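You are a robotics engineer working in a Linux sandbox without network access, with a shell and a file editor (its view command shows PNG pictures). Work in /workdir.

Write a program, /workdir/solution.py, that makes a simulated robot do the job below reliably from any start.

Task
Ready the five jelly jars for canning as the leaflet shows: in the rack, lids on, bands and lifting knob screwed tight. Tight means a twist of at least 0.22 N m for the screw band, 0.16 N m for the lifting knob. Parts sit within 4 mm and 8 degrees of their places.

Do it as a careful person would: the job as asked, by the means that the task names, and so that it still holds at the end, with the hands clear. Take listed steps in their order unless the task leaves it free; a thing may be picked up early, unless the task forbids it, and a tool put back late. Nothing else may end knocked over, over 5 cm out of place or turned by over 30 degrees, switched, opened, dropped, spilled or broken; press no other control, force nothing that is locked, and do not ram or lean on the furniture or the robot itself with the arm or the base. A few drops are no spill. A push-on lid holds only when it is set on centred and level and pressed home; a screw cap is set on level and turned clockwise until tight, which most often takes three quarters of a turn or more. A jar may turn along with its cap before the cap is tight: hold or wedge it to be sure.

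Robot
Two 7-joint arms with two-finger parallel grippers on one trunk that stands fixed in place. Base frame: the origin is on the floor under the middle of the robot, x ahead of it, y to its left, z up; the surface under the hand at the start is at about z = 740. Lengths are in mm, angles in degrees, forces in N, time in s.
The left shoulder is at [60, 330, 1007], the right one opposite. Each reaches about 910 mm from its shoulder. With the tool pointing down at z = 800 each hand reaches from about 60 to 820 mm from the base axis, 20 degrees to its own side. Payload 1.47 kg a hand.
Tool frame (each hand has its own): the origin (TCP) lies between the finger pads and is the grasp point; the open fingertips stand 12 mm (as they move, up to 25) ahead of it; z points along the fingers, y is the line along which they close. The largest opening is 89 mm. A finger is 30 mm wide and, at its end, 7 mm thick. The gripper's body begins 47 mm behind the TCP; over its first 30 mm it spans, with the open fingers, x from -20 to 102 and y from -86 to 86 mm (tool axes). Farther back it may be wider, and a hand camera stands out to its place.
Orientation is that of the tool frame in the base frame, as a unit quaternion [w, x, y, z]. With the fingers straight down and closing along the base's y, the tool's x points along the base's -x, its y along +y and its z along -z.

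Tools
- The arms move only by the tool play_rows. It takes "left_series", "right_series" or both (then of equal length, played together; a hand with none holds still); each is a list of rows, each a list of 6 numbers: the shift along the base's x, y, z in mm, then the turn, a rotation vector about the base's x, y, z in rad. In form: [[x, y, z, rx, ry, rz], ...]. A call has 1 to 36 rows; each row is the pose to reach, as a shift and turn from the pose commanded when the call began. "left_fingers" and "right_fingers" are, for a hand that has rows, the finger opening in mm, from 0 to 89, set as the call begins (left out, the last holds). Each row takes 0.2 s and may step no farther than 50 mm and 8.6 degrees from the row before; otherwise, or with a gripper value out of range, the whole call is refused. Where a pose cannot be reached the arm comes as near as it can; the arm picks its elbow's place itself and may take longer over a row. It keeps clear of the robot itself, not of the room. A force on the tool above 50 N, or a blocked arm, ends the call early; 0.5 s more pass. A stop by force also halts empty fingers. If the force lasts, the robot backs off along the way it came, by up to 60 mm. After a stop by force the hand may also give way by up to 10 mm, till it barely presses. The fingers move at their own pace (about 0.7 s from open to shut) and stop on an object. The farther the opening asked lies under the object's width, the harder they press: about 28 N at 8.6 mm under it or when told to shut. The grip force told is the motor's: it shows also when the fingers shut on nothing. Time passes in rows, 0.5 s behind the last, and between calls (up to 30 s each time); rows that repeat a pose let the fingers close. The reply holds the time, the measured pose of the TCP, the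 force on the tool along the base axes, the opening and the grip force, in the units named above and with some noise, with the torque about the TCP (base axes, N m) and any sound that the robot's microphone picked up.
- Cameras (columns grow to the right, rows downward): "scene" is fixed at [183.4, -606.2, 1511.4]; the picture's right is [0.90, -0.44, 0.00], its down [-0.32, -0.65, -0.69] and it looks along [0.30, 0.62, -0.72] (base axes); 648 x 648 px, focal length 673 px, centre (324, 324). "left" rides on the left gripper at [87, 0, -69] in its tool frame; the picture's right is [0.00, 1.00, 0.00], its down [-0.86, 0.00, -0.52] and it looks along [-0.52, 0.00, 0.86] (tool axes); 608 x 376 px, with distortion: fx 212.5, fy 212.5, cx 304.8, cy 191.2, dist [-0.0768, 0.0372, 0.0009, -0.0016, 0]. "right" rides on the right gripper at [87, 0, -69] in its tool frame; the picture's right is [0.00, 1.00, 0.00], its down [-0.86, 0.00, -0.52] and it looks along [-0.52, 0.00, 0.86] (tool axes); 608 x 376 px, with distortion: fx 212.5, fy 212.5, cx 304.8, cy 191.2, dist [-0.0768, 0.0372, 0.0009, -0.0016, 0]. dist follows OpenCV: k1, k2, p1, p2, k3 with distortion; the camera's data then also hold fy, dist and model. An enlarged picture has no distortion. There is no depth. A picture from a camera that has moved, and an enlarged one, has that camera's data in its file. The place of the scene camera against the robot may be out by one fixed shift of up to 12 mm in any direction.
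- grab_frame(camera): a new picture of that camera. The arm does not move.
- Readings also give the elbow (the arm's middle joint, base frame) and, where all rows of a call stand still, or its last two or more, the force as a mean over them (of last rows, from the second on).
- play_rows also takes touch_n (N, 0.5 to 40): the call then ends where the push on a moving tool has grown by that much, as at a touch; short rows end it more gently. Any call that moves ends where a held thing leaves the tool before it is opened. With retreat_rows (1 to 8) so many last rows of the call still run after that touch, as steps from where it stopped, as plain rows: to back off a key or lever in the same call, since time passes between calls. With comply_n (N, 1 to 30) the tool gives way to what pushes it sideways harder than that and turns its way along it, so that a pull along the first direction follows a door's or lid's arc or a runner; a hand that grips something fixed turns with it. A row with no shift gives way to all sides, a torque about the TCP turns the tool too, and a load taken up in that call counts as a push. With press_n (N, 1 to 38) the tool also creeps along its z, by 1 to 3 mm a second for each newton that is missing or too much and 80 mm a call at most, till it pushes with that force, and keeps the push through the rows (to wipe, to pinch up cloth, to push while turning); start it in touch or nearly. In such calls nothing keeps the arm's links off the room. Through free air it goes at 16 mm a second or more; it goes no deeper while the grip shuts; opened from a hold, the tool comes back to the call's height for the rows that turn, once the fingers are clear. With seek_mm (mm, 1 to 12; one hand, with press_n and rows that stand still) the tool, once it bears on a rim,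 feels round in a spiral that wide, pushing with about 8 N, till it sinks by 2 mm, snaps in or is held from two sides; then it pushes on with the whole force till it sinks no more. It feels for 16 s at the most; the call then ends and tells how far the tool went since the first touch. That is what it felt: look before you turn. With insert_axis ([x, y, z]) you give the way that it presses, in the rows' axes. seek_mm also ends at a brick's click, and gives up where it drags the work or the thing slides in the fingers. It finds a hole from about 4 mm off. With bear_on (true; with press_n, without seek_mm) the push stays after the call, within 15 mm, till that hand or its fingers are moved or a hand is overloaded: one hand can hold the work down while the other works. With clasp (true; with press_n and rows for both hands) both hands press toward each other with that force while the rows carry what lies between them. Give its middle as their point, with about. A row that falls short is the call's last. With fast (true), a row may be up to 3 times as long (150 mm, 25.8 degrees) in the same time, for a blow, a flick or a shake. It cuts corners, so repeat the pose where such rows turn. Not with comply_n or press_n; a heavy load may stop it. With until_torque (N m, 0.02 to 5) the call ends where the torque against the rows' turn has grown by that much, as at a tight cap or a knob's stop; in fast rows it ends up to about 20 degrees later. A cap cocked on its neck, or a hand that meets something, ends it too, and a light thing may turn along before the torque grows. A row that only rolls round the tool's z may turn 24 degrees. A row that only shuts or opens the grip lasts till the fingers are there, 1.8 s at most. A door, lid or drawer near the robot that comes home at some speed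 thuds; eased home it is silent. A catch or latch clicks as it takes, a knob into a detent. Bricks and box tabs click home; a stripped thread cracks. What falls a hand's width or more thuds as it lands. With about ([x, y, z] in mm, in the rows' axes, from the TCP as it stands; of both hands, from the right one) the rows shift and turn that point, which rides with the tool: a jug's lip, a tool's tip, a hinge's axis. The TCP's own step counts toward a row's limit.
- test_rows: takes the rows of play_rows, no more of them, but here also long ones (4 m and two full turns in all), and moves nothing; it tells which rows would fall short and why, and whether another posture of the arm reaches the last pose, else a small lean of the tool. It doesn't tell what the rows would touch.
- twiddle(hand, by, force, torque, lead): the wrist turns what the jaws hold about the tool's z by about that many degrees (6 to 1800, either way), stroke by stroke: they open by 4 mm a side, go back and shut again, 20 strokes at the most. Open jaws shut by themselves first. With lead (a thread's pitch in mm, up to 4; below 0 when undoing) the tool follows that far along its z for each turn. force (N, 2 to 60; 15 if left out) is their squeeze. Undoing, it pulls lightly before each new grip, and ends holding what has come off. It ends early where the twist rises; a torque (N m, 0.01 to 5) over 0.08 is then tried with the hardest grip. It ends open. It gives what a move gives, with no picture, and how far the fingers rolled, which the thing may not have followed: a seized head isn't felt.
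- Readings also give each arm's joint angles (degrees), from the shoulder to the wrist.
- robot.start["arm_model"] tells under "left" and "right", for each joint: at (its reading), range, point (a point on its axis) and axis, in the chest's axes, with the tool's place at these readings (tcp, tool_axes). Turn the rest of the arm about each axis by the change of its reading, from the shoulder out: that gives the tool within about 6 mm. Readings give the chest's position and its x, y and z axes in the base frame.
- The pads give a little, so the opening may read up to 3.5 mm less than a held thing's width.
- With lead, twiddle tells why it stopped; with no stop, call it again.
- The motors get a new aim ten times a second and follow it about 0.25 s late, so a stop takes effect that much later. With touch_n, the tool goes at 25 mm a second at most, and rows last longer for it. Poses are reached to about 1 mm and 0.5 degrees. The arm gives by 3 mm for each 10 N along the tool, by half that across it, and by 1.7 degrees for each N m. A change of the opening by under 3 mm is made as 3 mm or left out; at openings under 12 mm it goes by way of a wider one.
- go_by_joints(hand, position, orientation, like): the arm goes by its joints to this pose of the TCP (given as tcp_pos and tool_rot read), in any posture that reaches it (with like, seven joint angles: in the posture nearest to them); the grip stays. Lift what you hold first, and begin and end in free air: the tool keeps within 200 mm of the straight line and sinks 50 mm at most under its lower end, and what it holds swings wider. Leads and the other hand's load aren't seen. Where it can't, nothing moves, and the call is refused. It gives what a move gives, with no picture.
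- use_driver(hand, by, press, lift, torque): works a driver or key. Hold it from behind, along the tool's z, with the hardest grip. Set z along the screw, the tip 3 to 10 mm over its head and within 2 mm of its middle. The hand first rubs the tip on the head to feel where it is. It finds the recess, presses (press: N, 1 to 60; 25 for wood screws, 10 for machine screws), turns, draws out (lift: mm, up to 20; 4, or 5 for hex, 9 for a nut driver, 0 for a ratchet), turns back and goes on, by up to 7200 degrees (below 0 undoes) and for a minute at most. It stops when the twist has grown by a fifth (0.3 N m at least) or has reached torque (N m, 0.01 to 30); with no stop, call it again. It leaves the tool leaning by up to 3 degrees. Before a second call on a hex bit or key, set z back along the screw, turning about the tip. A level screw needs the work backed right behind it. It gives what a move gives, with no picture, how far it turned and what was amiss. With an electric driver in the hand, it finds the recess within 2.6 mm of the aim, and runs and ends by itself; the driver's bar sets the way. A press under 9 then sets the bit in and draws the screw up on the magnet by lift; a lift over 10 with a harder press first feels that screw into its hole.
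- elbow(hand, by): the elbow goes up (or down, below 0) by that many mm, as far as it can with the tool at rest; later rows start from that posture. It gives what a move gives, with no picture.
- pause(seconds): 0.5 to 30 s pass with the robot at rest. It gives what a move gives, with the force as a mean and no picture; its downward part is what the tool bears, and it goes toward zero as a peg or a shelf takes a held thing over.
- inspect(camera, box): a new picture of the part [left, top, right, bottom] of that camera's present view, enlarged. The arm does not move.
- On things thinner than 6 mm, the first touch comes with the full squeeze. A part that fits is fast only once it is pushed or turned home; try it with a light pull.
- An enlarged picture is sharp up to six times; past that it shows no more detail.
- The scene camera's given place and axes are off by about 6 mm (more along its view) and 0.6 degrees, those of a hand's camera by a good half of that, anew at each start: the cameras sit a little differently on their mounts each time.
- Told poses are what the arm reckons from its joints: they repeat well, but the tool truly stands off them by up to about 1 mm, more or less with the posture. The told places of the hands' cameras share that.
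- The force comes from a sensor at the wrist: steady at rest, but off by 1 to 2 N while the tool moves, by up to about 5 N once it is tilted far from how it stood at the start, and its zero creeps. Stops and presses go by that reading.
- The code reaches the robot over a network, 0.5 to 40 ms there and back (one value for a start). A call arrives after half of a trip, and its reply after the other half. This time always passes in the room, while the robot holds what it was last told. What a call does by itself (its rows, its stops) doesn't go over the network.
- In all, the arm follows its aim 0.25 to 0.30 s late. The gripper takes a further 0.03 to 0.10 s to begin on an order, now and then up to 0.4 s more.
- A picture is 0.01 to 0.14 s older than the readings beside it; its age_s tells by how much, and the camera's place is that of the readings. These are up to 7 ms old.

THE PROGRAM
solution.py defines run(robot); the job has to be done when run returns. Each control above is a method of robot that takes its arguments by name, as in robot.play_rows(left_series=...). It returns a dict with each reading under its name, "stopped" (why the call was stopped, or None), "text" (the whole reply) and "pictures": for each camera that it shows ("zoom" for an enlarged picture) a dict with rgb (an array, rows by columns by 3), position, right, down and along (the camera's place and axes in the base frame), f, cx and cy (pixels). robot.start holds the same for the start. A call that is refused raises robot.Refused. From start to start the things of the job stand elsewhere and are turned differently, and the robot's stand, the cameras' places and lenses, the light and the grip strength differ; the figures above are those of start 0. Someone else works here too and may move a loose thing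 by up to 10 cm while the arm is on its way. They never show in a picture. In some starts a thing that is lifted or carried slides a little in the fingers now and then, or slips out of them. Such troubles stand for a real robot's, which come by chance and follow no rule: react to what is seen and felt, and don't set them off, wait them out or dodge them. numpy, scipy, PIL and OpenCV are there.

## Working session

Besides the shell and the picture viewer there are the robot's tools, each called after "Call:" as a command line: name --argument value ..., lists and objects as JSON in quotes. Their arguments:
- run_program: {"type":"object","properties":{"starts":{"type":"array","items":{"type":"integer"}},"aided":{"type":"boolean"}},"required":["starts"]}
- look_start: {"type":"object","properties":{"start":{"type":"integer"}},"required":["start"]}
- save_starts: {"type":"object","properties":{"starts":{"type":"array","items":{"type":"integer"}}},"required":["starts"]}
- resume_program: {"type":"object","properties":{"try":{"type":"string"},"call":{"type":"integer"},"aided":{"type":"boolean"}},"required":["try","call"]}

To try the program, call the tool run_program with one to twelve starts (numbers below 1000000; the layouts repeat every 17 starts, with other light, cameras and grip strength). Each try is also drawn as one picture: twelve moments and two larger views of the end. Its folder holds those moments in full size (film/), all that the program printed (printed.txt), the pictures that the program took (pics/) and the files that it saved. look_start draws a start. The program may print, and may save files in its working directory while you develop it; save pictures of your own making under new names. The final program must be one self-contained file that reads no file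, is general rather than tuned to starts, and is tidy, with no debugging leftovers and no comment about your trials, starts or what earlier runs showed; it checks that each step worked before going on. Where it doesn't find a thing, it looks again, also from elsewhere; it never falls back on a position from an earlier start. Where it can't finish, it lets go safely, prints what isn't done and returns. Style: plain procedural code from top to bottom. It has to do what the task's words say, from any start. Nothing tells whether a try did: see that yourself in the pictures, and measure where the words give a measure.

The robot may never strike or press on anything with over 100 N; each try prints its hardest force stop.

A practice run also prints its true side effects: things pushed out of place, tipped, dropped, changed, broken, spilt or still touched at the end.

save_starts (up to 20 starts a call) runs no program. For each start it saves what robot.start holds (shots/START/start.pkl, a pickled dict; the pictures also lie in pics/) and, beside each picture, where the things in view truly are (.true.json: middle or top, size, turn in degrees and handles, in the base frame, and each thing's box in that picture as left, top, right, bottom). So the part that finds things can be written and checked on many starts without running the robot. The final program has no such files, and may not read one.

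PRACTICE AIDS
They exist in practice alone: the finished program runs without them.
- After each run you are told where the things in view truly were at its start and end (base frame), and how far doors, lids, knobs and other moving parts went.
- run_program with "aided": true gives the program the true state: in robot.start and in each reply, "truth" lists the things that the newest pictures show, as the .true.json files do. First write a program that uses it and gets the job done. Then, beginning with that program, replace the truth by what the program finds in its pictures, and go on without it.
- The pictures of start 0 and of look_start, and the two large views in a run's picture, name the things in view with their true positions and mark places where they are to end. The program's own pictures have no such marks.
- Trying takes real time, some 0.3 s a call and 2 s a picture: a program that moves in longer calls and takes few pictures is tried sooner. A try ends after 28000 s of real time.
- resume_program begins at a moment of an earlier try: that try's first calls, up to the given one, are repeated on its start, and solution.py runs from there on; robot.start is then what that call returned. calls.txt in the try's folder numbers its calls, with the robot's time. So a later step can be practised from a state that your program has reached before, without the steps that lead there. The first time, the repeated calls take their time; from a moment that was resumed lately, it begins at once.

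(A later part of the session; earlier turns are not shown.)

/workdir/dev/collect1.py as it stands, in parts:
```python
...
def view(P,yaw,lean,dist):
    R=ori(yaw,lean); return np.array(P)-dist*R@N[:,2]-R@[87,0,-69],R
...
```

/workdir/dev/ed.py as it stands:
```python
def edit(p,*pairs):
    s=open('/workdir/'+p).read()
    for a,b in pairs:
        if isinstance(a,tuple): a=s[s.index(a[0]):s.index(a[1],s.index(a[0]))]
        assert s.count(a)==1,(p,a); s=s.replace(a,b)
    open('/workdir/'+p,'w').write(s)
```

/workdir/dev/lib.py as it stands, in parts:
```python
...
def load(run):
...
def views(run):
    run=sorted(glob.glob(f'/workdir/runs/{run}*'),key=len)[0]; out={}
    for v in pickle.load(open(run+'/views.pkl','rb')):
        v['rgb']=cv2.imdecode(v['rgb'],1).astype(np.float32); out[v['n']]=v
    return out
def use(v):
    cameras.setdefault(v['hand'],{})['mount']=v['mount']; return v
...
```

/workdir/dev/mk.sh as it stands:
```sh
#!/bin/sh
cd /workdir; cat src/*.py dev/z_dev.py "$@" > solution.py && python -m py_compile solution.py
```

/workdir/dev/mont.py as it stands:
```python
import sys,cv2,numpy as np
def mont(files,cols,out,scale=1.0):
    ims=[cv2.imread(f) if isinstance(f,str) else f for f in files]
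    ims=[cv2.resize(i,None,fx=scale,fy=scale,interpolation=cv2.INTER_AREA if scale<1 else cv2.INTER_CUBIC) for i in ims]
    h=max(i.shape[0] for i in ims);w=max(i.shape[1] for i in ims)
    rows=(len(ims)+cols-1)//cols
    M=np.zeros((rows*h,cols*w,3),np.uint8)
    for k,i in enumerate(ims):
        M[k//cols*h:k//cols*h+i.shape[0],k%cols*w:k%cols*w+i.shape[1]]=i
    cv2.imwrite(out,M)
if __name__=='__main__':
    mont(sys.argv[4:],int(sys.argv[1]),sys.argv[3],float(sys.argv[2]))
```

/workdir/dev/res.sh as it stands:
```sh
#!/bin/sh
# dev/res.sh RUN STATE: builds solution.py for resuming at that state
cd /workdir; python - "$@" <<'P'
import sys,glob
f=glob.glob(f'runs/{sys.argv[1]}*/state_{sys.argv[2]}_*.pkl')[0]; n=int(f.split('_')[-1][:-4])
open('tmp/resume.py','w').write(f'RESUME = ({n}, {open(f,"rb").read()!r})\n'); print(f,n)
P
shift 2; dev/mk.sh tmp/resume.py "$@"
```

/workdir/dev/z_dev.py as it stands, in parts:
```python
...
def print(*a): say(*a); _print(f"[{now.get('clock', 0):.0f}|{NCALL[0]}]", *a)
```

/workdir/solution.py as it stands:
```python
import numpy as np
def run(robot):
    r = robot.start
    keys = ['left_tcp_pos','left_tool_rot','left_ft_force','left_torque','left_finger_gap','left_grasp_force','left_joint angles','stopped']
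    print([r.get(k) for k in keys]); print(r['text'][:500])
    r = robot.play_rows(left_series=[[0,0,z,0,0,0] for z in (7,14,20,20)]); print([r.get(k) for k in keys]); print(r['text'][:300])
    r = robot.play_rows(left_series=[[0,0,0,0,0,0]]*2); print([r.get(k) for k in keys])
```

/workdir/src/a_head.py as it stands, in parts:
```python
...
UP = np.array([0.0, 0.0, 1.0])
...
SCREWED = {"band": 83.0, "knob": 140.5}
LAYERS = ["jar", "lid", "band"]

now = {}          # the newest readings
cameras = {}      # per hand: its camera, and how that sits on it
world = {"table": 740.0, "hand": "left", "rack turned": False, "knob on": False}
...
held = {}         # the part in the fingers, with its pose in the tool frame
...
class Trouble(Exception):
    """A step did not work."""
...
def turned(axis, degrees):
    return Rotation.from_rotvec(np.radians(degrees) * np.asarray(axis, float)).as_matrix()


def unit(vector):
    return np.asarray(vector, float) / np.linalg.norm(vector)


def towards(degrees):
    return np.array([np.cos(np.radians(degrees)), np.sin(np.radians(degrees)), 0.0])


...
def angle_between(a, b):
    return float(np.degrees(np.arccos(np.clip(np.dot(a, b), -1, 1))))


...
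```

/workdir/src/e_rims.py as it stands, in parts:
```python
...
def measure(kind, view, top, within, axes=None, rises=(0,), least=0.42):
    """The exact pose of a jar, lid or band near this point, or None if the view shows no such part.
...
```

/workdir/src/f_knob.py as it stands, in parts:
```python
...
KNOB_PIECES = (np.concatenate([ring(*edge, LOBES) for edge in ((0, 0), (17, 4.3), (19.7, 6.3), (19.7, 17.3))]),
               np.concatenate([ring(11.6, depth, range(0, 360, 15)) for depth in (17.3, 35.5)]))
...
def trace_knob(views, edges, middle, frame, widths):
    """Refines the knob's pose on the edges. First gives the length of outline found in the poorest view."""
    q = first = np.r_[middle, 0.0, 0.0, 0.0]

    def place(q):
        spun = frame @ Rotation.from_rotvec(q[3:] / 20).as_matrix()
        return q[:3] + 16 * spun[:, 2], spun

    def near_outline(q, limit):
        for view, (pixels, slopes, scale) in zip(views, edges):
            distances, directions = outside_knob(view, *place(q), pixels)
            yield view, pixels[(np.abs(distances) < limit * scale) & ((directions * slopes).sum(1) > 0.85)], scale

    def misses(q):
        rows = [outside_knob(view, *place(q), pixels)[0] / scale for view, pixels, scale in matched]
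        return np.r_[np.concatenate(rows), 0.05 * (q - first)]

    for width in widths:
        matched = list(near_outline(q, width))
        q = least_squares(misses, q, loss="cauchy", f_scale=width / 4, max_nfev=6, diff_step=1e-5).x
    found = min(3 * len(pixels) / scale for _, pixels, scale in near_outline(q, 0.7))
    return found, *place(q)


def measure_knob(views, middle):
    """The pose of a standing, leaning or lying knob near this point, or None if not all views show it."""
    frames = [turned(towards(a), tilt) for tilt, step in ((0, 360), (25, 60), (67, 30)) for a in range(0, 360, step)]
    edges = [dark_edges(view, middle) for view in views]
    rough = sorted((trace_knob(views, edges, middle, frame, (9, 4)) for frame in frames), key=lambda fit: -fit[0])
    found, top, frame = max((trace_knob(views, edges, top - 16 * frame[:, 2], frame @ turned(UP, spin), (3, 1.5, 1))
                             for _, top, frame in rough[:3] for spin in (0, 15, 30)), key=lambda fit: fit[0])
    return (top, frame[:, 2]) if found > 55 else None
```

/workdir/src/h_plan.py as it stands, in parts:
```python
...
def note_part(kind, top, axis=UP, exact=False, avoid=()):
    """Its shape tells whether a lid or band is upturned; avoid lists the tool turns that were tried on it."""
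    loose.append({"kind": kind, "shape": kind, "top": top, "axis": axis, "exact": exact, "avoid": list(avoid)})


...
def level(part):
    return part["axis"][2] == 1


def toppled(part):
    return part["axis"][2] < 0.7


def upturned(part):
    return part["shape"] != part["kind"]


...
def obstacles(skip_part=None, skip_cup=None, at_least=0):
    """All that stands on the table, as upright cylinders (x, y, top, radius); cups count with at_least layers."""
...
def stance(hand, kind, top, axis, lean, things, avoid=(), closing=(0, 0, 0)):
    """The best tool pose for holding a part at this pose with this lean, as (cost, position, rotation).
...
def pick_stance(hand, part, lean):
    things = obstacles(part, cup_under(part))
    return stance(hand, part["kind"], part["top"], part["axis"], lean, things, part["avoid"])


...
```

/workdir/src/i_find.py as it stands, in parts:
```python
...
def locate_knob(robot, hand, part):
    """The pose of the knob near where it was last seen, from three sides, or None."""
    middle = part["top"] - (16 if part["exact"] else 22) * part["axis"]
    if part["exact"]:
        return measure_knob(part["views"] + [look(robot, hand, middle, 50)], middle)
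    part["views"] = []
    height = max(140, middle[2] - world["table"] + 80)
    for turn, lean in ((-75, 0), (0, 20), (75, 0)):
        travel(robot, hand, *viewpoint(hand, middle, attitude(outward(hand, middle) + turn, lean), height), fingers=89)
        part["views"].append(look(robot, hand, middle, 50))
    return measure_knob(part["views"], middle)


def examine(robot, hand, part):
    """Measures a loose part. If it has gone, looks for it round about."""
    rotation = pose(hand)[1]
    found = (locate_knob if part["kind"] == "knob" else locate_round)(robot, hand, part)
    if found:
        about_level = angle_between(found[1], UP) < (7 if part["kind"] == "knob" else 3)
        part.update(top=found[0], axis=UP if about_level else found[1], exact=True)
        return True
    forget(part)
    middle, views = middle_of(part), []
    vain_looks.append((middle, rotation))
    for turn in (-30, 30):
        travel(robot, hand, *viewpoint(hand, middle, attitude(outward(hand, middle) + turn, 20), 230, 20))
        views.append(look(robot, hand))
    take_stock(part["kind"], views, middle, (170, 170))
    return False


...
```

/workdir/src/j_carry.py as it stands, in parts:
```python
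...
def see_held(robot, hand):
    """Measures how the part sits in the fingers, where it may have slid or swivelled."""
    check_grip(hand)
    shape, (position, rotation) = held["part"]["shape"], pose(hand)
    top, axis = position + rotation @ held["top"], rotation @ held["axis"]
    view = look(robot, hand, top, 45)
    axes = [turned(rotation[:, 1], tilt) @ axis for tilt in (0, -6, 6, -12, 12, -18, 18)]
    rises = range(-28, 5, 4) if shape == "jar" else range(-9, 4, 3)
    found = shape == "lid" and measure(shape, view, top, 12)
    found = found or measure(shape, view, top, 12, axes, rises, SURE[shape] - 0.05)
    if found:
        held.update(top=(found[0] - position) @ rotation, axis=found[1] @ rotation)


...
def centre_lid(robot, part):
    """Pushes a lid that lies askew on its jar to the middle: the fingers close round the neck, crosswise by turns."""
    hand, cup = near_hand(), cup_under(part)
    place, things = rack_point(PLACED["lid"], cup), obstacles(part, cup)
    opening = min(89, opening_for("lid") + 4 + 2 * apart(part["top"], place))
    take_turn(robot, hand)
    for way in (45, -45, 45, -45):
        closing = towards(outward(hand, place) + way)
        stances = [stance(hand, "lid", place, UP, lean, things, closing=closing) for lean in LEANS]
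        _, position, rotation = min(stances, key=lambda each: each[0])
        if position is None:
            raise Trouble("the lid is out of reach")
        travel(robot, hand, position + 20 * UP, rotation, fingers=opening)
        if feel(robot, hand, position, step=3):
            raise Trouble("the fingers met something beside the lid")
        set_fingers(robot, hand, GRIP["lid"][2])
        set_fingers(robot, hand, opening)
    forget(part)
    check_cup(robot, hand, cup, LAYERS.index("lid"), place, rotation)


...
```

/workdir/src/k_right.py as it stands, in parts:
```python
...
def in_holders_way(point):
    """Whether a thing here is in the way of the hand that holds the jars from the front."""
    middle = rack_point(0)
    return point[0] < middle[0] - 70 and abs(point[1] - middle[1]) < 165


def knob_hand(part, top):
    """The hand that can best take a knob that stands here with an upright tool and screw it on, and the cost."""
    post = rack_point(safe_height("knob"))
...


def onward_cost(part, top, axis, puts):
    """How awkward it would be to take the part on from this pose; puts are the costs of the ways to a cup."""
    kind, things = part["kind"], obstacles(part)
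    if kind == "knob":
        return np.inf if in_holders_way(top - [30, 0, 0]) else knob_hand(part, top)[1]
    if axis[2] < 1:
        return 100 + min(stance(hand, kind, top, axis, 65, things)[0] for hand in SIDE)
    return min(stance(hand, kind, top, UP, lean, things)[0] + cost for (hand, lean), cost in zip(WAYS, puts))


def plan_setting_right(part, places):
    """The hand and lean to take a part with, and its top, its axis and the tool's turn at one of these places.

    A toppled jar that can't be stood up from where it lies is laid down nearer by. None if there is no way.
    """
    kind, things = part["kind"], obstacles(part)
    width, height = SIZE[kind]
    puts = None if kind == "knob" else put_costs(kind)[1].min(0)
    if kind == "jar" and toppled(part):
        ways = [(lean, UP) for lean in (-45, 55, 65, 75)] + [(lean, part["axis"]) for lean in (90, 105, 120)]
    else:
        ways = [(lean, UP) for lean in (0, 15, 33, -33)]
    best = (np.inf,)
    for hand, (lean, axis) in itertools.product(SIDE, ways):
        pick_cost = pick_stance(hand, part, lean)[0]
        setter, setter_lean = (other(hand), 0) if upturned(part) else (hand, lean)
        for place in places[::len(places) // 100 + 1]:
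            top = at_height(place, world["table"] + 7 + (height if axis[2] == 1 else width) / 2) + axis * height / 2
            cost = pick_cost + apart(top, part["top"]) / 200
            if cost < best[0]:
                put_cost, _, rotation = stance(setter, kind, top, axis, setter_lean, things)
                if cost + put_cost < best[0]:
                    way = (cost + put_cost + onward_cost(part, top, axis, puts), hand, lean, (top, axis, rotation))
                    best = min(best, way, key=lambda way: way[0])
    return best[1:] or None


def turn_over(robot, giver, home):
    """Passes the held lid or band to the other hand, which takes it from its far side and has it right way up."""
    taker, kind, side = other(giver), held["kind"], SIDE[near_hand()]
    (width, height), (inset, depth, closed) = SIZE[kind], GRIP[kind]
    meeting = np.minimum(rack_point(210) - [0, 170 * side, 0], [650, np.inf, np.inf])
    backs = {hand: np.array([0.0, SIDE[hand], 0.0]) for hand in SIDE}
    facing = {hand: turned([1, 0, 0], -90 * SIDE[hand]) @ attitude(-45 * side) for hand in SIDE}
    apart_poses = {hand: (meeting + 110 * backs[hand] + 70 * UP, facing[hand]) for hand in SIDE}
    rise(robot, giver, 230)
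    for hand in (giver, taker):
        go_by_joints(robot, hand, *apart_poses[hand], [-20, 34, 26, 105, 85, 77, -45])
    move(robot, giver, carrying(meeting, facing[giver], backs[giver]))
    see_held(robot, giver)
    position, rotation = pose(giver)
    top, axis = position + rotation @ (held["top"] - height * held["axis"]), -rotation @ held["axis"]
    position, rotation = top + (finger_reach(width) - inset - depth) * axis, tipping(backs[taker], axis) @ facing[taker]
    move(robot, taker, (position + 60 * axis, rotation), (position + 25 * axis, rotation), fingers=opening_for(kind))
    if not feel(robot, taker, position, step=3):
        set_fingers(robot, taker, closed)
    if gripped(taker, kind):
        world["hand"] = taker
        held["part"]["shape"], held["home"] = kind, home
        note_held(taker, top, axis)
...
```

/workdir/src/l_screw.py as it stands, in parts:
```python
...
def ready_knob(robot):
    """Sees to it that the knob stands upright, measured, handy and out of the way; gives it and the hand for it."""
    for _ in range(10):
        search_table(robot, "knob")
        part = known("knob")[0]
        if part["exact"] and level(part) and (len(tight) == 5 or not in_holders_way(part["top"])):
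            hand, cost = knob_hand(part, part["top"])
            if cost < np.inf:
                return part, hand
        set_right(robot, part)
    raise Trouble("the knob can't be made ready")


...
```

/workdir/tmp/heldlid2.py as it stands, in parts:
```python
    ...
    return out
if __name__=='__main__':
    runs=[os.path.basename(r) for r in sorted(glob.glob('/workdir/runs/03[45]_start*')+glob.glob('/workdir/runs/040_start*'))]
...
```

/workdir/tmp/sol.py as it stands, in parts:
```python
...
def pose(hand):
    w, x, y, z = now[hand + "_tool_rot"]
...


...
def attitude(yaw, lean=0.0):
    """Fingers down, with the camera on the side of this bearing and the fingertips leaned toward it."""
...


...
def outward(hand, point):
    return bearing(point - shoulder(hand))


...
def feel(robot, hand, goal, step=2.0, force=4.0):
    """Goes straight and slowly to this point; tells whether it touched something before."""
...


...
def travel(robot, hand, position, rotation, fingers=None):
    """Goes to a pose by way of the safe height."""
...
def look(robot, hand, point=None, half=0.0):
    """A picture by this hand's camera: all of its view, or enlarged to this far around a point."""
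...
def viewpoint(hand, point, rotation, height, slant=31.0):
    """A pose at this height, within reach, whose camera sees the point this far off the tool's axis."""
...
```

```bash
cd /workdir/dev && cat ed.py && python - <<'E'
from ed import edit
edit('/workdir/src/f_knob.py',
('''    """The pose of a standing, leaning or lying knob near this point, or None if not all views show it."""
    frames = [turned(towards(a), tilt) for tilt, step in ((0, 360), (25, 60), (67, 30)) for a in range(0, 360, step)]
''','''    """The pose of a standing, leaning, lying or upturned knob near this point, or None if not all views show it."""
    tilts = ((0, 360), (25, 60), (67, 30), (166, 90))
    frames = [turned(towards(a), tilt) for tilt, step in tilts for a in range(0, 360, step)]
'''))
edit('/workdir/src/a_head.py',
('''LAYERS = ["jar", "lid", "band"]
''','''LAYERS = ["jar", "lid", "band"]
KNOB_HEAD = 24.0  # the height that an upturned knob counts as having: its head without the stem
'''))
edit('/workdir/src/h_plan.py',
('"""Its shape tells whether a lid or band is upturned;','"""Its shape tells whether the part is upturned;'))
edit('/workdir/src/i_find.py',
('''    """The pose of the knob near where it was last seen, from three sides, or None."""
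    middle = part["top"] - (16 if part["exact"] else 22) * part["axis"]
    if part["exact"]:
        return measure_knob(part["views"] + [look(robot, hand, middle, 50)], middle)
    part["views"] = []
    height = max(140, middle[2] - world["table"] + 80)
    for turn, lean in ((-75, 0), (0, 20), (75, 0)):
        travel(robot, hand, *viewpoint(hand, middle, attitude(outward(hand, middle) + turn, lean), height), fingers=89)
        part["views"].append(look(robot, hand, middle, 50))
    return measure_knob(part["views"], middle)
''','''    """The pose of the knob near where it was last seen, from three sides, or None; notes which way up it lies."""
    middle = part["top"] - (16 if part["exact"] else 22) * part["axis"]
    if part["exact"]:
        found = measure_knob(part["views"] + [look(robot, hand, middle, 50)], middle)
    else:
        part["views"] = []
        height = max(140, middle[2] - world["table"] + 80)
        for turn, lean in ((-75, 0), (0, 20), (75, 0)):
            rotation = attitude(outward(hand, middle) + turn, lean)
            travel(robot, hand, *viewpoint(hand, middle, rotation, height), fingers=89)
            part["views"].append(look(robot, hand, middle, 50))
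        found = measure_knob(part["views"], middle)
    if found and found[1][2] < -0.7:
        part["shape"] = "upturned knob"
        return found[0] - KNOB_HEAD * found[1], -found[1]
    part["shape"] = "knob"
    return found
'''))
edit('/workdir/src/j_carry.py',
('''    axes = [turned(rotation[:, 1], tilt) @ axis for tilt in (0, -6, 6, -12, 12, -18, 18)]
    rises = range(-28, 5, 4) if shape == "jar" else range(-9, 4, 3)
    found = shape == "lid" and measure(shape, view, top, 12)
    found = found or measure(shape, view, top, 12, axes, rises, SURE[shape] - 0.05)
    if found:
''','''    tilts = (0, -6, 6) if shape == "lid" else (0, -6, 6, -12, 12, -18, 18)
    axes = [turned(rotation[:, 1], tilt) @ axis for tilt in tilts]
    rises = range(-28, 5, 4) if shape == "jar" else range(-9, 4, 3)
    if found := measure(shape, view, top, 12, axes, rises, SURE[shape] - 0.05):
'''),
('''    """Pushes a lid that lies askew on its jar to the middle: the fingers close round the neck, crosswise by turns."""
''','''    """Pushes a lid that lies askew on its jar to the middle: the fingers close crosswise on the neck, then on it."""
'''),
('''    for way in (45, -45, 45, -45):
''','''    for up, way in itertools.product((0.0, 4.5), (45, -45)):
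'''),
('''        if feel(robot, hand, position, step=3):
            raise Trouble("the fingers met something beside the lid")''','''        if feel(robot, hand, position + up * UP, step=3):
            raise Trouble("the fingers met something beside the lid")'''))
edit('/workdir/src/k_right.py',
('''    else:
        ways = [(lean, UP) for lean in (0, 15, 33, -33)]
''','''    else:
        ways = [(lean, UP) for lean in (0, 15, 33, -33) + ((50, 65) if toppled(part) else ())]
'''),
('"""Passes the held lid or band to the other hand,','"""Passes the held part to the other hand,'),
('''    see_held(robot, giver)
    position, rotation = pose(giver)
''','''    if kind == "knob":
        height = KNOB_HEAD
    else:
        see_held(robot, giver)
    position, rotation = pose(giver)
'''))
edit('/workdir/src/l_screw.py',
('''        if part["exact"] and level(part) and (len(tight) == 5 or not in_holders_way(part["top"])):
''','''        upright = part["exact"] and level(part) and not upturned(part)
        if upright and (len(tight) == 5 or not in_holders_way(part["top"])):
'''))
E
cd /workdir; ls runs/040_start75/*.pkl runs/040_start68/*.pkl; cat tmp/stop.py
```

```text
def edit(p,*pairs):
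    s=open('/workdir/'+p).read()
    for a,b in pairs:
        if isinstance(a,tuple): a=s[s.index(a[0]):s.index(a[1],s.index(a[0]))]
        assert s.count(a)==1,(p,a); s=s.replace(a,b)
    open('/workdir/'+p,'w').write(s)
runs/040_start68/state_00_47.pkl
runs/040_start68/state_10_231.pkl
runs/040_start68/state_20_395.pkl
runs/040_start68/state_30_562.pkl
runs/040_start68/state_31_632.pkl
runs/040_start68/state_32_687.pkl
runs/040_start68/state_33_738.pkl
runs/040_start68/state_34_790.pkl
runs/040_start68/state_35_841.pkl
runs/040_start68/state_36_920.pkl
runs/040_start68/state_scene_43.pkl
runs/040_start68/views.pkl
runs/040_start75/state_00_56.pkl
runs/040_start75/state_10_156.pkl
runs/040_start75/state_20_256.pkl
runs/040_start75/state_30_359.pkl
runs/040_start75/state_31_568.pkl
runs/040_start75/state_32_620.pkl
runs/040_start75/state_33_673.pkl
runs/040_start75/state_34_723.pkl
runs/040_start75/state_35_777.pkl
runs/040_start75/state_scene_43.pkl
runs/040_start75/views.pkl
_ns = next_step
def next_step(robot):
    if min(filled) >= STOP_AT: raise SystemError('enough')
    _ns(robot)
STOP_AT = 1Traceback (most recent call last):
  File "<stdin>", line 2, in <module>
  File "/workdir/dev/ed.py", line 2, in edit
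    s=open('/workdir/'+p).read()
      ~~~~^^^^^^^^^^^^^^^
FileNotFoundError: [Errno 2] No such file or directory: '/workdir//workdir/src/f_knob.py'
```

```bash
cd /workdir/dev && python - <<'E'
from ed import edit
edit('src/f_knob.py',
('''    """The pose of a standing, leaning or lying knob near this point, or None if not all views show it."""
    frames = [turned(towards(a), tilt) for tilt, step in ((0, 360), (25, 60), (67, 30)) for a in range(0, 360, step)]
''','''    """The pose of a standing, leaning, lying or upturned knob near this point, or None if not all views show it."""
    tilts = ((0, 360), (25, 60), (67, 30), (166, 90))
    frames = [turned(towards(a), tilt) for tilt, step in tilts for a in range(0, 360, step)]
'''))
edit('src/a_head.py',
('''LAYERS = ["jar", "lid", "band"]
''','''LAYERS = ["jar", "lid", "band"]
KNOB_HEAD = 24.0  # the height that an upturned knob counts as having: its head without the stem
'''))
edit('src/h_plan.py',
('"""Its shape tells whether a lid or band is upturned;','"""Its shape tells whether the part is upturned;'))
edit('src/i_find.py',
(('    """The pose of the knob near where it was last seen, from three','\n\ndef examine'),
'''    """The pose of the knob near where it was last seen, from three sides, or None; notes which way up it lies."""
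    middle = part["top"] - (16 if part["exact"] else 22) * part["axis"]
    if part["exact"]:
        found = measure_knob(part["views"] + [look(robot, hand, middle, 50)], middle)
    else:
        part["views"] = []
        height = max(140, middle[2] - world["table"] + 80)
        for turn, lean in ((-75, 0), (0, 20), (75, 0)):
            rotation = attitude(outward(hand, middle) + turn, lean)
            travel(robot, hand, *viewpoint(hand, middle, rotation, height), fingers=89)
            part["views"].append(look(robot, hand, middle, 50))
        found = measure_knob(part["views"], middle)
    if found and found[1][2] < -0.7:
        part["shape"] = "upturned knob"
        return found[0] - KNOB_HEAD * found[1], -found[1]
    part["shape"] = "knob"
    return found
'''))
edit('src/j_carry.py',
(('    axes = [turned(rotation[:, 1], tilt) @ axis for tilt in (0, -6','        held.update(top=(found[0]'),
'''    tilts = (0, -6, 6) if shape == "lid" else (0, -6, 6, -12, 12, -18, 18)
    axes = [turned(rotation[:, 1], tilt) @ axis for tilt in tilts]
    rises = range(-28, 5, 4) if shape == "jar" else range(-9, 4, 3)
    if found := measure(shape, view, top, 12, axes, rises, SURE[shape] - 0.05):
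'''),
('''to the middle: the fingers close round the neck, crosswise by turns."""''','''to the middle: the fingers close crosswise on the neck, then on it."""'''),
('''    for way in (45, -45, 45, -45):
''','''    for up, way in itertools.product((0.0, 4.5), (45, -45)):
'''),
('''        if feel(robot, hand, position, step=3):
            raise Trouble("the fingers met something beside the lid")''','''        if feel(robot, hand, position + up * UP, step=3):
            raise Trouble("the fingers met something beside the lid")'''))
edit('src/k_right.py',
('''        ways = [(lean, UP) for lean in (0, 15, 33, -33)]
''','''        ways = [(lean, UP) for lean in (0, 15, 33, -33) + ((50, 65) if toppled(part) else ())]
'''),
('"""Passes the held lid or band to the other hand,','"""Passes the held part to the other hand,'),
('''    see_held(robot, giver)
    position, rotation = pose(giver)
''','''    if kind == "knob":
        height = KNOB_HEAD
    else:
        see_held(robot, giver)
    position, rotation = pose(giver)
'''))
edit('src/l_screw.py',
('''        if part["exact"] and level(part) and (len(tight) == 5 or not in_holders_way(part["top"])):
''','''        upright = part["exact"] and level(part) and not upturned(part)
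        if upright and (len(tight) == 5 or not in_holders_way(part["top"])):
'''))
E
cd /workdir; cat > tmp/stopk.py <<'E'
def tighten_one(robot): raise SystemError('enough')
E
dev/res.sh 040_start75 30 tmp/stopk.py
```

```text
runs/040_start75/state_30_359.pkl 359
```

Call:
resume_program --try "040_start75" --call 359 --aided true

```text
start 75: the program ran to its end; ended at 762 s after 177 calls; force stops 0; side effects: none; picture: runs/042_start75/film.png
truly, at the start (base frame, mm): canner rack middle [696.0, 47.0, 799.0], turned -93.0 degrees; plum jelly jar middle [701.0, 406.0, 783.0], turned -95.0 degrees; flat jar lid middle [704.0, -145.0, 763.0], turned -92.0 degrees; plum jelly jar middle [693.0, 319.0, 783.0], turned -95.0 degrees; flat jar lid middle [701.0, -233.0, 763.0], turned -92.0 degrees; plum jelly jar middle [678.0, 245.0, 783.0], turned 162.0 degrees; flat jar lid middle [698.0, -321.0, 763.0], turned -92.0 degrees; plum jelly jar middle [778.0, 260.0, 783.0], turned 160.0 degrees; flat jar lid middle [792.0, -148.0, 763.0], turned -92.0 degrees; plum jelly jar middle [534.0, 130.0, 776.0], turned -168.0 degrees; flat jar lid middle [789.0, -236.0, 763.0], turned -92.0 degrees; screw band middle [628.0, -120.0, 755.0], turned 26.0 degrees; screw band middle [613.0, -230.0, 755.0], turned 88.0 degrees; screw band middle [578.0, -328.0, 755.0], turned -156.0 degrees; screw band middle [801.0, 442.0, 754.0], turned -33.0 degrees; screw band middle [615.0, 337.0, 755.0], turned 17.0 degrees
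truly, at the end (base frame, mm): canner rack middle [684.0, 47.0, 799.0], turned -93.0 degrees; plum jelly jar middle [624.0, 7.0, 782.0], turned 169.0 degrees; flat jar lid middle [704.0, -22.0, 818.0], turned -68.0 degrees; plum jelly jar middle [629.0, 93.0, 782.0], turned -147.0 degrees; flat jar lid middle [630.0, 94.0, 818.0], turned -48.0 degrees; plum jelly jar middle [711.0, 116.0, 782.0], turned -161.0 degrees; flat jar lid middle [625.0, 7.0, 818.0], turned -62.0 degrees; plum jelly jar middle [759.0, 44.0, 782.0], turned 143.0 degrees; flat jar lid middle [759.0, 43.0, 818.0], turned -77.0 degrees; plum jelly jar middle [704.0, -22.0, 782.0], turned 173.0 degrees; flat jar lid middle [712.0, 117.0, 818.0], turned -64.0 degrees; screw band middle [759.0, 44.0, 820.0], turned 26.0 degrees; screw band middle [704.0, -22.0, 820.0], turned 104.0 degrees; screw band middle [624.0, 7.0, 820.0], turned -125.0 degrees; screw band middle [711.0, 116.0, 820.0], turned -106.0 degrees; screw band middle [629.0, 93.0, 820.0], turned -22.0 degrees
[601|396] Mishap: the left hand was stopped on its way.
[651|446] Mishap: the knob can't be brought to a handy place.
[685|475] Mishap: the knob can't be brought to a handy place.
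[720|504] Mishap: the knob can't be brought to a handy place.
[757|534] Mishap: the knob can't be brought to a handy place.
[762|536] Not done: 5 bands to tighten, 1 knob to screw tight.
```

```bash
cd /workdir; grep "^\[" runs/042_start75/log.txt | cut -c1-220
```

```text
[561|366]    knob 3 110 (array([627.1, 488.9, 764.5]), array([ 3.9, 92.5, 37.7]))
[576|386] right knob [627.1 488.9 764.5] [ 3.9 92.5 37.7] 128 (('left', 33), array([665.2, 546. , 782.5]), array([0., 0., 1.]), 'tool', array([ 51.3,  18.3, -83.9]))
[579|387] pick knob left 33
[585|390]    knob 4 110 (array([627. , 489. , 764.5]), array([ 3.7, 92.6, 37.7]))
[591|392]    feel False [-1.  -0.3 -0.4] [0.6, -0.2, 0.4]
[594|394]    gap 39.1 27.5 [-18  49 -12  77  39  78  43]
[601|396]   !! stopped in row 13 (left hand): the held thing left the tool; the commanded pose is now the measured one heard: thud | stopped in row 13 (left hand): the held thing left the tool; the commanded pose is now 
[601|396] Mishap: the left hand was stopped on its way.
[601|396]    NOT holding 0.0
[601|396]    NOT holding 0.0
[615|417] stock knob [[736, 544]]
[635|426]    knob 3 136 (array([756.5, 548.5, 766.1]), array([89.6,  1.6, 44.4]))
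[651|446] right knob [756.5 548.5 766.1] [89.6  1.6 44.4] 127 None
[651|446] Mishap: the knob can't be brought to a handy place.
[669|455]    knob 3 145 (array([756.5, 548.4, 766.3]), array([89.5,  1.5, 44.6]))
[685|475] right knob [756.5 548.4 766.3] [89.5  1.5 44.6] 127 None
[685|475] Mishap: the knob can't be brought to a handy place.
[704|484]    knob 3 147 (array([756.5, 548.5, 765.8]), array([89.8,  1.8, 43.9]))
[720|504] right knob [756.5 548.5 765.8] [89.8  1.8 43.9] 127 None
[720|504] Mishap: the knob can't be brought to a handy place.
[741|514]    knob 3 133 (array([756.4, 548.5, 765.9]), array([89.6,  2. , 44.3]))
[757|534] right knob [756.4 548.5 765.9] [89.6  2.  44.3] 131 None
[757|534] Mishap: the knob can't be brought to a handy place.
[762|536] Not done: 5 bands to tighten, 1 knob to screw tight.
[762|536] END [3, 3, 3, 3, 3]
```

```bash
cd /workdir; cat > tmp/pl.py <<'E'
import sys; sys.path.insert(0,'/workdir/dev')
from lib import *
np.set_printoptions(precision=1,suppress=True,linewidth=200)
c,w,l,s,f,v,t=pickle.load(open('runs/040_start75/state_30_359.pkl','rb')); cameras.update(c); world.update(w); stands[:]=s; filled[:]=f
for top,axis in (((756.5,548.5,766.1),(89.6,1.6,44.4)),((663,494,765.4),(86.4,30.4,40.1))):
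    loose.clear(); note_part('knob',np.array(top),unit(axis),True); part=loose[0]
    for lean in (0,15,33,-33,-45,50,65,75,90):
        pc=pick_stance('left',part,lean)
        put=[stance('left','knob',np.array([x,y,782.5]),UP,lean,obstacles(part))[0] for x,y in ((665,546),(600,500),(750,540))]
        print(lean,round(pc[0],1),pc[2] is not None and pc[2][:,2]*100,np.array(put))
E
python tmp/pl.py
```

```text
0 inf False [ 0.  0. inf]
15 inf False [1.1 1.1 1.1]
33 inf False [5.6 5.6 5.6]
-33 inf False [6.4 5.9 7. ]
-45 inf False [11.1 10.9 11.8]
50 inf False [12.8 12.8 12.8]
65 inf False [21.6 21.6 21.6]
75 0.7 [ 19.7   0.4 -98. ] [32.3 32.3 32.3]
90 3.6 [ 44.4   0.8 -89.6] [inf inf inf]
0 inf False [ 0.  0. inf]
15 inf False [1.1 1.1 1.1]
33 inf False [5.6 5.6 5.6]
-33 inf False [6.4 5.9 7. ]
-45 inf False [11.1 10.9 11.8]
50 inf False [12.8 12.8 12.8]
65 0.0 [  -2.2   -0.8 -100. ] [21.6 21.6 21.6]
75 0.4 [ 14.2   5.  -98.9] [32.3 32.3 32.3]
90 2.9 [ 37.8  13.3 -91.6] [inf inf inf]
```

```bash
cd /workdir/dev && python - <<'E'
from ed import edit
edit('src/k_right.py',
(('    if kind == "jar" and toppled(part):\n        ways','    best = (np.inf,)'),
'''    if toppled(part):
        leans = (-45, 55, 65, 75) if kind == "jar" else (-33, 15, 33, 50, 65, 75)
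        ways = [(lean, UP) for lean in leans] + [(lean, part["axis"]) for lean in (90, 105, 120)]
    else:
        ways = [(lean, UP) for lean in (0, 15, 33, -33)]
'''),
('A toppled jar that can\'t be stood up','A toppled part that can\'t be stood up'),
(('    if kind == "knob":\n        return np.inf if in_holders','    return min(stance(hand, kind, top, UP, lean'),
'''    if axis[2] < 1:
        return 100 + min(stance(hand, kind, top, axis, 65, things)[0] for hand in SIDE)
    if kind == "knob":
        return np.inf if in_holders_way(top - [30, 0, 0]) else knob_hand(part, top)[1]
'''))
E
cd /workdir; dev/res.sh 040_start75 30 tmp/stopk.py
```

```text
runs/040_start75/state_30_359.pkl 359
```

Call:
resume_program --try "040_start75" --call 359 --aided true

```text
start 75: the program ran to its end; ended at 629 s after 50 calls; force stops 0; side effects: none; picture: runs/043_start75/film.png
truly, at the start (base frame, mm): canner rack middle [696.0, 47.0, 799.0], turned -93.0 degrees; plum jelly jar middle [701.0, 406.0, 783.0], turned -95.0 degrees; flat jar lid middle [704.0, -145.0, 763.0], turned -92.0 degrees; plum jelly jar middle [693.0, 319.0, 783.0], turned -95.0 degrees; flat jar lid middle [701.0, -233.0, 763.0], turned -92.0 degrees; plum jelly jar middle [678.0, 245.0, 783.0], turned 162.0 degrees; flat jar lid middle [698.0, -321.0, 763.0], turned -92.0 degrees; plum jelly jar middle [778.0, 260.0, 783.0], turned 160.0 degrees; flat jar lid middle [792.0, -148.0, 763.0], turned -92.0 degrees; plum jelly jar middle [534.0, 130.0, 776.0], turned -168.0 degrees; flat jar lid middle [789.0, -236.0, 763.0], turned -92.0 degrees; screw band middle [628.0, -120.0, 755.0], turned 26.0 degrees; screw band middle [613.0, -230.0, 755.0], turned 88.0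 degrees; screw band middle [578.0, -328.0, 755.0], turned -156.0 degrees; screw band middle [801.0, 442.0, 754.0], turned -33.0 degrees; screw band middle [615.0, 337.0, 755.0], turned 17.0 degrees
truly, at the end (base frame, mm): canner rack middle [684.0, 47.0, 799.0], turned -93.0 degrees; plum jelly jar middle [624.0, 7.0, 782.0], turned 169.0 degrees; flat jar lid middle [704.0, -22.0, 818.0], turned -68.0 degrees; plum jelly jar middle [629.0, 93.0, 782.0], turned -147.0 degrees; flat jar lid middle [630.0, 94.0, 818.0], turned -48.0 degrees; plum jelly jar middle [711.0, 116.0, 782.0], turned -161.0 degrees; flat jar lid middle [625.0, 7.0, 818.0], turned -62.0 degrees; plum jelly jar middle [759.0, 44.0, 782.0], turned 143.0 degrees; flat jar lid middle [759.0, 43.0, 818.0], turned -77.0 degrees; plum jelly jar middle [704.0, -22.0, 782.0], turned 173.0 degrees; flat jar lid middle [712.0, 117.0, 818.0], turned -64.0 degrees; screw band middle [759.0, 44.0, 820.0], turned 26.0 degrees; screw band middle [704.0, -22.0, 820.0], turned 104.0 degrees; screw band middle [624.0, 7.0, 820.0], turned -125.0 degrees; screw band middle [711.0, 116.0, 820.0], turned -106.0 degrees; screw band middle [629.0, 93.0, 820.0], turned -22.0 degrees
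[629|409] uter
    r = inner(*a, **k)
  File "solution.py", line 1692, in next_step
    tighten_one(robot)
    ~~~~~~~~~~~^^^^^^^
  File "solution.py", line 1806, in tighten_one
    def tighten_one(robot): raise SystemError('enough')
                            ^^^^^^^^^^^^^^^^^^^^^^^^^^^
SystemError: enough
```

```bash
cd /workdir; grep "^\[" runs/043_start75/log.txt | cut -c1-220
```

```text
[561|366]    knob 3 118 (array([626.9, 488.9, 764.8]), array([ 4. , 92.4, 38.1]))
[576|386] right knob [626.9 488.9 764.8] [ 4.  92.4 38.1] 129 (('left', 33), array([665.2, 546. , 782.5]), array([0., 0., 1.]), 'tool', array([ 51.3,  18.3, -83.9]))
[580|387] pick knob left 33
[586|390]    knob 4 127 (array([626.9, 489. , 764.5]), array([ 3.9, 92.7, 37.3]))
[592|392]    feel False [-0.3 -0.1  0.1] [0.7, -0.2, 0.5]
[595|394]    gap 39.1 28.2 [-18  48 -11  77  39  78  43]
[608|398]    feel True [0.6 0.9 6.7] [0.4, -0.1, 0.6]
[610|400]    set down [-17  30   0 118  11  -3  -9]
[629|409]    knob 3 136 (array([666.6, 547. , 775.2]), array([  0.2,   0.4, 100. ]))
[629|409] Traceback (most recent call last):
[629|409] uter
[629|409] END [3, 3, 3, 3, 3]
```

```bash
cd /workdir; dev/res.sh 040_start75 30 tmp/stopk.py
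```

```text
runs/040_start75/state_30_359.pkl 359
```

Call:
resume_program --try "040_start75" --call 417 --aided true

```text
start 75: the program ran to its end; ended at 900 s after 202 calls; force stops 0; side effects: none; picture: runs/044_start75/film.png
truly, at the start (base frame, mm): canner rack middle [696.0, 47.0, 799.0], turned -93.0 degrees; plum jelly jar middle [701.0, 406.0, 783.0], turned -95.0 degrees; flat jar lid middle [704.0, -145.0, 763.0], turned -92.0 degrees; plum jelly jar middle [693.0, 319.0, 783.0], turned -95.0 degrees; flat jar lid middle [701.0, -233.0, 763.0], turned -92.0 degrees; plum jelly jar middle [678.0, 245.0, 783.0], turned 162.0 degrees; flat jar lid middle [698.0, -321.0, 763.0], turned -92.0 degrees; plum jelly jar middle [778.0, 260.0, 783.0], turned 160.0 degrees; flat jar lid middle [792.0, -148.0, 763.0], turned -92.0 degrees; plum jelly jar middle [534.0, 130.0, 776.0], turned -168.0 degrees; flat jar lid middle [789.0, -236.0, 763.0], turned -92.0 degrees; screw band middle [628.0, -120.0, 755.0], turned 26.0 degrees; screw band middle [613.0, -230.0, 755.0], turned 88.0 degrees; screw band middle [578.0, -328.0, 755.0], turned -156.0 degrees; screw band middle [801.0, 442.0, 754.0], turned -33.0 degrees; screw band middle [615.0, 337.0, 755.0], turned 17.0 degrees
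truly, at the end (base frame, mm): canner rack middle [684.0, 47.0, 799.0], turned -93.0 degrees; plum jelly jar middle [624.0, 7.0, 782.0], turned 169.0 degrees; flat jar lid middle [704.0, -22.0, 818.0], turned -68.0 degrees; plum jelly jar middle [629.0, 93.0, 782.0], turned -147.0 degrees; flat jar lid middle [630.0, 94.0, 818.0], turned -48.0 degrees; plum jelly jar middle [711.0, 116.0, 782.0], turned -161.0 degrees; flat jar lid middle [625.0, 7.0, 818.0], turned -62.0 degrees; plum jelly jar middle [759.0, 44.0, 782.0], turned 143.0 degrees; flat jar lid middle [759.0, 43.0, 818.0], turned -77.0 degrees; plum jelly jar middle [704.0, -22.0, 782.0], turned 173.0 degrees; flat jar lid middle [712.0, 117.0, 818.0], turned -64.0 degrees; screw band middle [759.0, 44.0, 820.0], turned 26.0 degrees; screw band middle [704.0, -22.0, 820.0], turned 104.0 degrees; screw band middle [624.0, 7.0, 820.0], turned -125.0 degrees; screw band middle [711.0, 116.0, 820.0], turned -106.0 degrees; screw band middle [629.0, 93.0, 820.0], turned -22.0 degrees
[671|398] Mishap: the knob can't be brought to a handy place.
[707|428] Mishap: the knob can't be brought to a handy place.
[794|483] Mishap: the right hand fell short.
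[900|561] uter
    r = inner(*a, **k)
  File "solution.py", line 1692, in next_step
    tighten_one(robot)
    ~~~~~~~~~~~^^^^^^^
  File "solution.py", line 1806, in tighten_one
    def tighten_one(robot): raise SystemError('enough')
                            ^^^^^^^^^^^^^^^^^^^^^^^^^^^
SystemError: enough
```

Call:
resume_program --try "042_start75" --call 417 --aided true

```text
start 75: the program ran to its end; ended at 812 s after 157 calls; force stops 0; side effects: none; picture: runs/045_start75/film.png
truly, at the start (base frame, mm): canner rack middle [696.0, 47.0, 799.0], turned -93.0 degrees; plum jelly jar middle [701.0, 406.0, 783.0], turned -95.0 degrees; flat jar lid middle [704.0, -145.0, 763.0], turned -92.0 degrees; plum jelly jar middle [693.0, 319.0, 783.0], turned -95.0 degrees; flat jar lid middle [701.0, -233.0, 763.0], turned -92.0 degrees; plum jelly jar middle [678.0, 245.0, 783.0], turned 162.0 degrees; flat jar lid middle [698.0, -321.0, 763.0], turned -92.0 degrees; plum jelly jar middle [778.0, 260.0, 783.0], turned 160.0 degrees; flat jar lid middle [792.0, -148.0, 763.0], turned -92.0 degrees; plum jelly jar middle [534.0, 130.0, 776.0], turned -168.0 degrees; flat jar lid middle [789.0, -236.0, 763.0], turned -92.0 degrees; screw band middle [628.0, -120.0, 755.0], turned 26.0 degrees; screw band middle [613.0, -230.0, 755.0], turned 88.0 degrees; screw band middle [578.0, -328.0, 755.0], turned -156.0 degrees; screw band middle [801.0, 442.0, 754.0], turned -33.0 degrees; screw band middle [615.0, 337.0, 755.0], turned 17.0 degrees
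truly, at the end (base frame, mm): canner rack middle [684.0, 47.0, 799.0], turned -93.0 degrees; plum jelly jar middle [624.0, 7.0, 782.0], turned 169.0 degrees; flat jar lid middle [704.0, -22.0, 818.0], turned -68.0 degrees; plum jelly jar middle [629.0, 93.0, 782.0], turned -147.0 degrees; flat jar lid middle [630.0, 94.0, 818.0], turned -48.0 degrees; plum jelly jar middle [711.0, 116.0, 782.0], turned -161.0 degrees; flat jar lid middle [625.0, 7.0, 818.0], turned -62.0 degrees; plum jelly jar middle [759.0, 44.0, 782.0], turned 143.0 degrees; flat jar lid middle [759.0, 43.0, 818.0], turned -77.0 degrees; plum jelly jar middle [704.0, -22.0, 782.0], turned 173.0 degrees; flat jar lid middle [712.0, 117.0, 818.0], turned -64.0 degrees; screw band middle [759.0, 44.0, 820.0], turned 26.0 degrees; screw band middle [704.0, -22.0, 820.0], turned 104.0 degrees; screw band middle [624.0, 7.0, 820.0], turned -125.0 degrees; screw band middle [711.0, 116.0, 820.0], turned -106.0 degrees; screw band middle [629.0, 93.0, 820.0], turned -22.0 degrees
[669|398] Mishap: the knob can't be brought to a handy place.
[702|427] Mishap: the knob can't be brought to a handy place.
[737|456] Mishap: the knob can't be brought to a handy place.
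[772|485] Mishap: the knob can't be brought to a handy place.
[807|514] Mishap: the knob can't be brought to a handy place.
[812|516] Not done: 5 bands to tighten, 1 knob to screw tight.
```

```bash
cd /workdir; for r in 044 045; do grep "^\[" runs/${r}_start75/log.txt | cut -c1-220; echo; done
```

```text
[633|367]    knob 3 15 None
[640|371] stock knob [[754, 530]]
[655|378]    knob 3 112 (array([760.7, 531.9, 737.2]), array([  -1.5,   -0.3, -100. ]))
[671|398] right upturned knob [761.1 532.  761.2] [  0.   0. 100.] 131 None
[671|398] Mishap: the knob can't be brought to a handy place.
[692|408]    knob 3 122 (array([760.9, 532.1, 737.2]), array([   0. ,    0.1, -100. ]))
[707|428] right upturned knob [760.9 532.  761.2] [  0.   0. 100.] 129 None
[707|428] Mishap: the knob can't be brought to a handy place.
[727|438]    knob 3 87 (array([763.1, 531.4, 759.2]), array([24.9, -6.8, 96.6]))
[741|458] right knob [763.1 531.4 759.2] [24.9 -6.8 96.6] 124 (('left', 33), array([685.2, 546. , 782.5]), array([0., 0., 1.]), 'tool', array([ 51.5,  17.8, -83.9]))
[744|459] pick knob left 33
[751|462]    knob 4 131 (array([761.2, 531.9, 737.2]), array([   1. ,    0.1, -100. ]))
[756|464]    feel False [ 0.4  0.7 -0.2] [0.8, -0.2, 0.6]
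[759|466]    gap 39.6 27.7 [-13  52  -7  73  23  41 -47]
[772|472]    feel False [-0.3 -0.4  0. ] [0.5, -0.3, -0.3]
[784|478]    turned over
[791|480]   !! None right hand out of reach, approached as far as the arm can: row 10 (row 10: the arm is stretched; short by 22.0 mm and 0.0 degrees)
[792|481]   !! None right hand out of reach, approached as far as the arm can: row 1 (row 1: the arm is stretched; short by 24.0 mm and 0.0 degrees)
[793|482]   !! None right hand out of reach, approached as far as the arm can: row 1 (row 1: the arm is stretched; short by 11.0 mm and 0.0 degrees)
[794|483]   !! None right hand out of reach, approached as far as the arm can: row 1 (row 1: the arm is stretched; short by 11.0 mm and 0.0 degrees)
[794|483] Mishap: the right hand fell short.
[794|484]   !! None right hand out of reach, approached as far as the arm can: row 1 (row 1: the arm is stretched; short by 24.0 mm and 0.0 degrees)
[795|485]   !! None right hand out of reach, approached as far as the arm can: row 1 (row 1: the arm is stretched; short by 24.0 mm and 0.0 degrees)
[796|486]   !! None right hand out of reach, approached as far as the arm can: row 1 (row 1: the arm is stretched; short by 11.0 mm and 0.0 degrees)
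[797|487]   !! None right hand out of reach, approached as far as the arm can: row 1 (row 1: the arm is stretched; short by 11.0 mm and 0.0 degrees)
[807|490]    feel True [ 1.1  0.4 45.2] [0.4, -0.2, 0.6]
[824|512] stock knob [[570, 172]]
[841|520]    knob 3 135 (array([570.1, 173.2, 775.5]), array([ -1. ,  -0.9, 100. ]))
[856|540] right knob [570.1 173.2 775.5] [  0.   0. 100.] 143 (('left', 0), array([605.2, 266. , 782.5]), array([0., 0., 1.]), 'tool', array([   0.,    0., -100.]))
[858|541] pick knob left 0
[861|543]    knob 4 134 (array([570. , 173.1, 775.6]), array([ -1.5,  -0.8, 100. ]))
[866|545]    feel False [-0.4  0.1 -0.4] [0.6, 0.1, 0.6]
[869|547]    gap 39.6 27.6 [ 16  25   0 112   0  42   0]
[879|550]    feel True [ 0.9 -0.3 14. ] [0.7, -0.3, 1.1]
[881|552]    set down [  9  25  -3 109   2  45  -1]
[900|561]    knob 3 143 (array([606.2, 266.3, 782.1]), array([  0.1,   3. , 100. ]))
[900|561] Traceback (most recent call last):
[900|561] uter
[900|561] END [3, 3, 3, 3, 3]

[632|367]    knob 3 15 None
[640|371] stock knob [[722, 590]]
[654|378]    knob 3 111 (array([726.3, 595.3, 737. ]), array([  -0.8,    0.1, -100. ]))
[669|398] right upturned knob [726.5 595.3 761. ] [  0.   0. 100.] 135 None
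[669|398] Mishap: the knob can't be brought to a handy place.
[688|407]    knob 3 123 (array([726.4, 595.1, 737.1]), array([  -0.6,   -0.6, -100. ]))
[702|427] right upturned knob [726.5 595.3 761.1] [  0.   0. 100.] 135 None
[702|427] Mishap: the knob can't be brought to a handy place.
[722|436]    knob 3 127 (array([726.4, 595.1, 737.3]), array([  -0.1,    0.2, -100. ]))
[737|456] right upturned knob [726.5 595.1 761.3] [  0.   0. 100.] 137 None
[737|456] Mishap: the knob can't be brought to a handy place.
[757|465]    knob 3 121 (array([726.8, 594.9, 736.9]), array([   0. ,   -0.8, -100. ]))
[772|485] right upturned knob [726.7 595.1 760.9] [  0.   0. 100.] 132 None
[772|485] Mishap: the knob can't be brought to a handy place.
[791|494]    knob 3 125 (array([726.6, 595. , 736.9]), array([  -0.1,   -0.5, -100. ]))
[807|514] right upturned knob [726.6 595.1 760.9] [  0.   0. 100.] 139 None
[807|514] Mishap: the knob can't be brought to a handy place.
[812|516] Not done: 5 bands to tighten, 1 knob to screw tight.
[812|516] END [3, 3, 3, 3, 3]
```

```bash
cd /workdir/dev && python - <<'E'
from ed import edit
edit('src/k_right.py',
('''        return np.inf if in_holders_way(top - [30, 0, 0]) else knob_hand(part, top)[1]
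''','''        return 50 * in_holders_way(top - [30, 0, 0]) + knob_hand(part, top)[1]
'''))
edit('src/f_knob.py',
('''    """Refines the knob's pose on the edges. First gives the length of outline found in the poorest view."""
''','''    """Refines the knob's pose on the edges.

    First gives the length of outline found in the poorest view, or 0 for a pose that reaches into the table.
    """
'''),
('''    return found, *place(q)
''','''    top, spun = place(q)
    lowest = top[2] + (np.concatenate(KNOB_PIECES) @ spun[2]).min()
    return found * (lowest > world["table"] - 8), top, spun
'''))
E
cd /workdir; cat > tmp/kn2.py <<'E'
import sys; sys.path.insert(0,'/workdir/dev')
from lib import *
from multiprocessing import Pool
import re
np.set_printoptions(precision=1,suppress=True,linewidth=200)
def job(run):
    V=views(run); out=[]
    for l in open(f'/workdir/runs/{run}/log.txt'):
        m=re.match(r'\[\d+\|(\d+)\]\s+knob 3 (\d+) (.*)',l)
        if m:
            ks=[k for k in V if k<=int(m[1])][-3:]; vs=[use(V[k]) for k in ks]
            r=measure_knob(vs,vs[0]['P']); old=eval(m[3].replace('array','np.array'))
            same=(r is None)==(old is None) and (r is None or (np.linalg.norm(r[0]-old[0])<1.5 and angle_between(r[1],unit(old[1]))<6))
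            out.append((same,run,m[1],m[2],old,r and (r[0],r[1]*100)))
    return out
if __name__=='__main__':
    runs=[os.path.basename(r) for r in sorted(glob.glob('/workdir/runs/04[0245]_start*')+glob.glob('/workdir/runs/035_start*'))]
    R=sum(Pool(2).map(job,runs),[]); print(len(R),sum(r[0] for r in R))
    for r in R:
        if not r[0]: print(*r[1:])
E
OMP_NUM_THREADS=1 timeout 570 python tmp/kn2.py; dev/res.sh 040_start75 30 tmp/stopk.py
```

```text
78 72
040_start75 425 72 (array([764.7, 570.7, 760.5]), array([ 7.2, -0.1, 99.7])) (array([763.6, 570.6, 736.7]), array([  -2.6,    0.2, -100. ]))
040_start75 467 100 (array([684.1, 546. , 760.3]), array([ -3.1, -20.2,  97.9])) (array([684.5, 548.2, 737. ]), array([  -0.2,   -0.1, -100. ]))
040_start75 510 91 (array([624.5, 504.8, 760.5]), array([ -2.1,  -1.6, 100. ])) (array([624.7, 505. , 737. ]), array([   0.2,   -0.1, -100. ]))
040_start75 809 91 (array([624.4, 504.9, 760.3]), array([-2.5, -2.7, 99.9])) (array([624.7, 505.1, 737. ]), array([   0.3,   -0.1, -100. ]))
042_start75 366 110 (array([627.1, 488.9, 764.5]), array([ 3.9, 92.5, 37.7])) (array([627.1, 489.2, 762.9]), array([ 4. , 94.6, 32. ]))
044_start75 438 87 (array([763.1, 531.4, 759.2]), array([24.9, -6.8, 96.6])) (array([760.9, 532.1, 737.1]), array([  -0.7,    0.6, -100. ]))
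runs/040_start75/state_30_359.pkl 359
```

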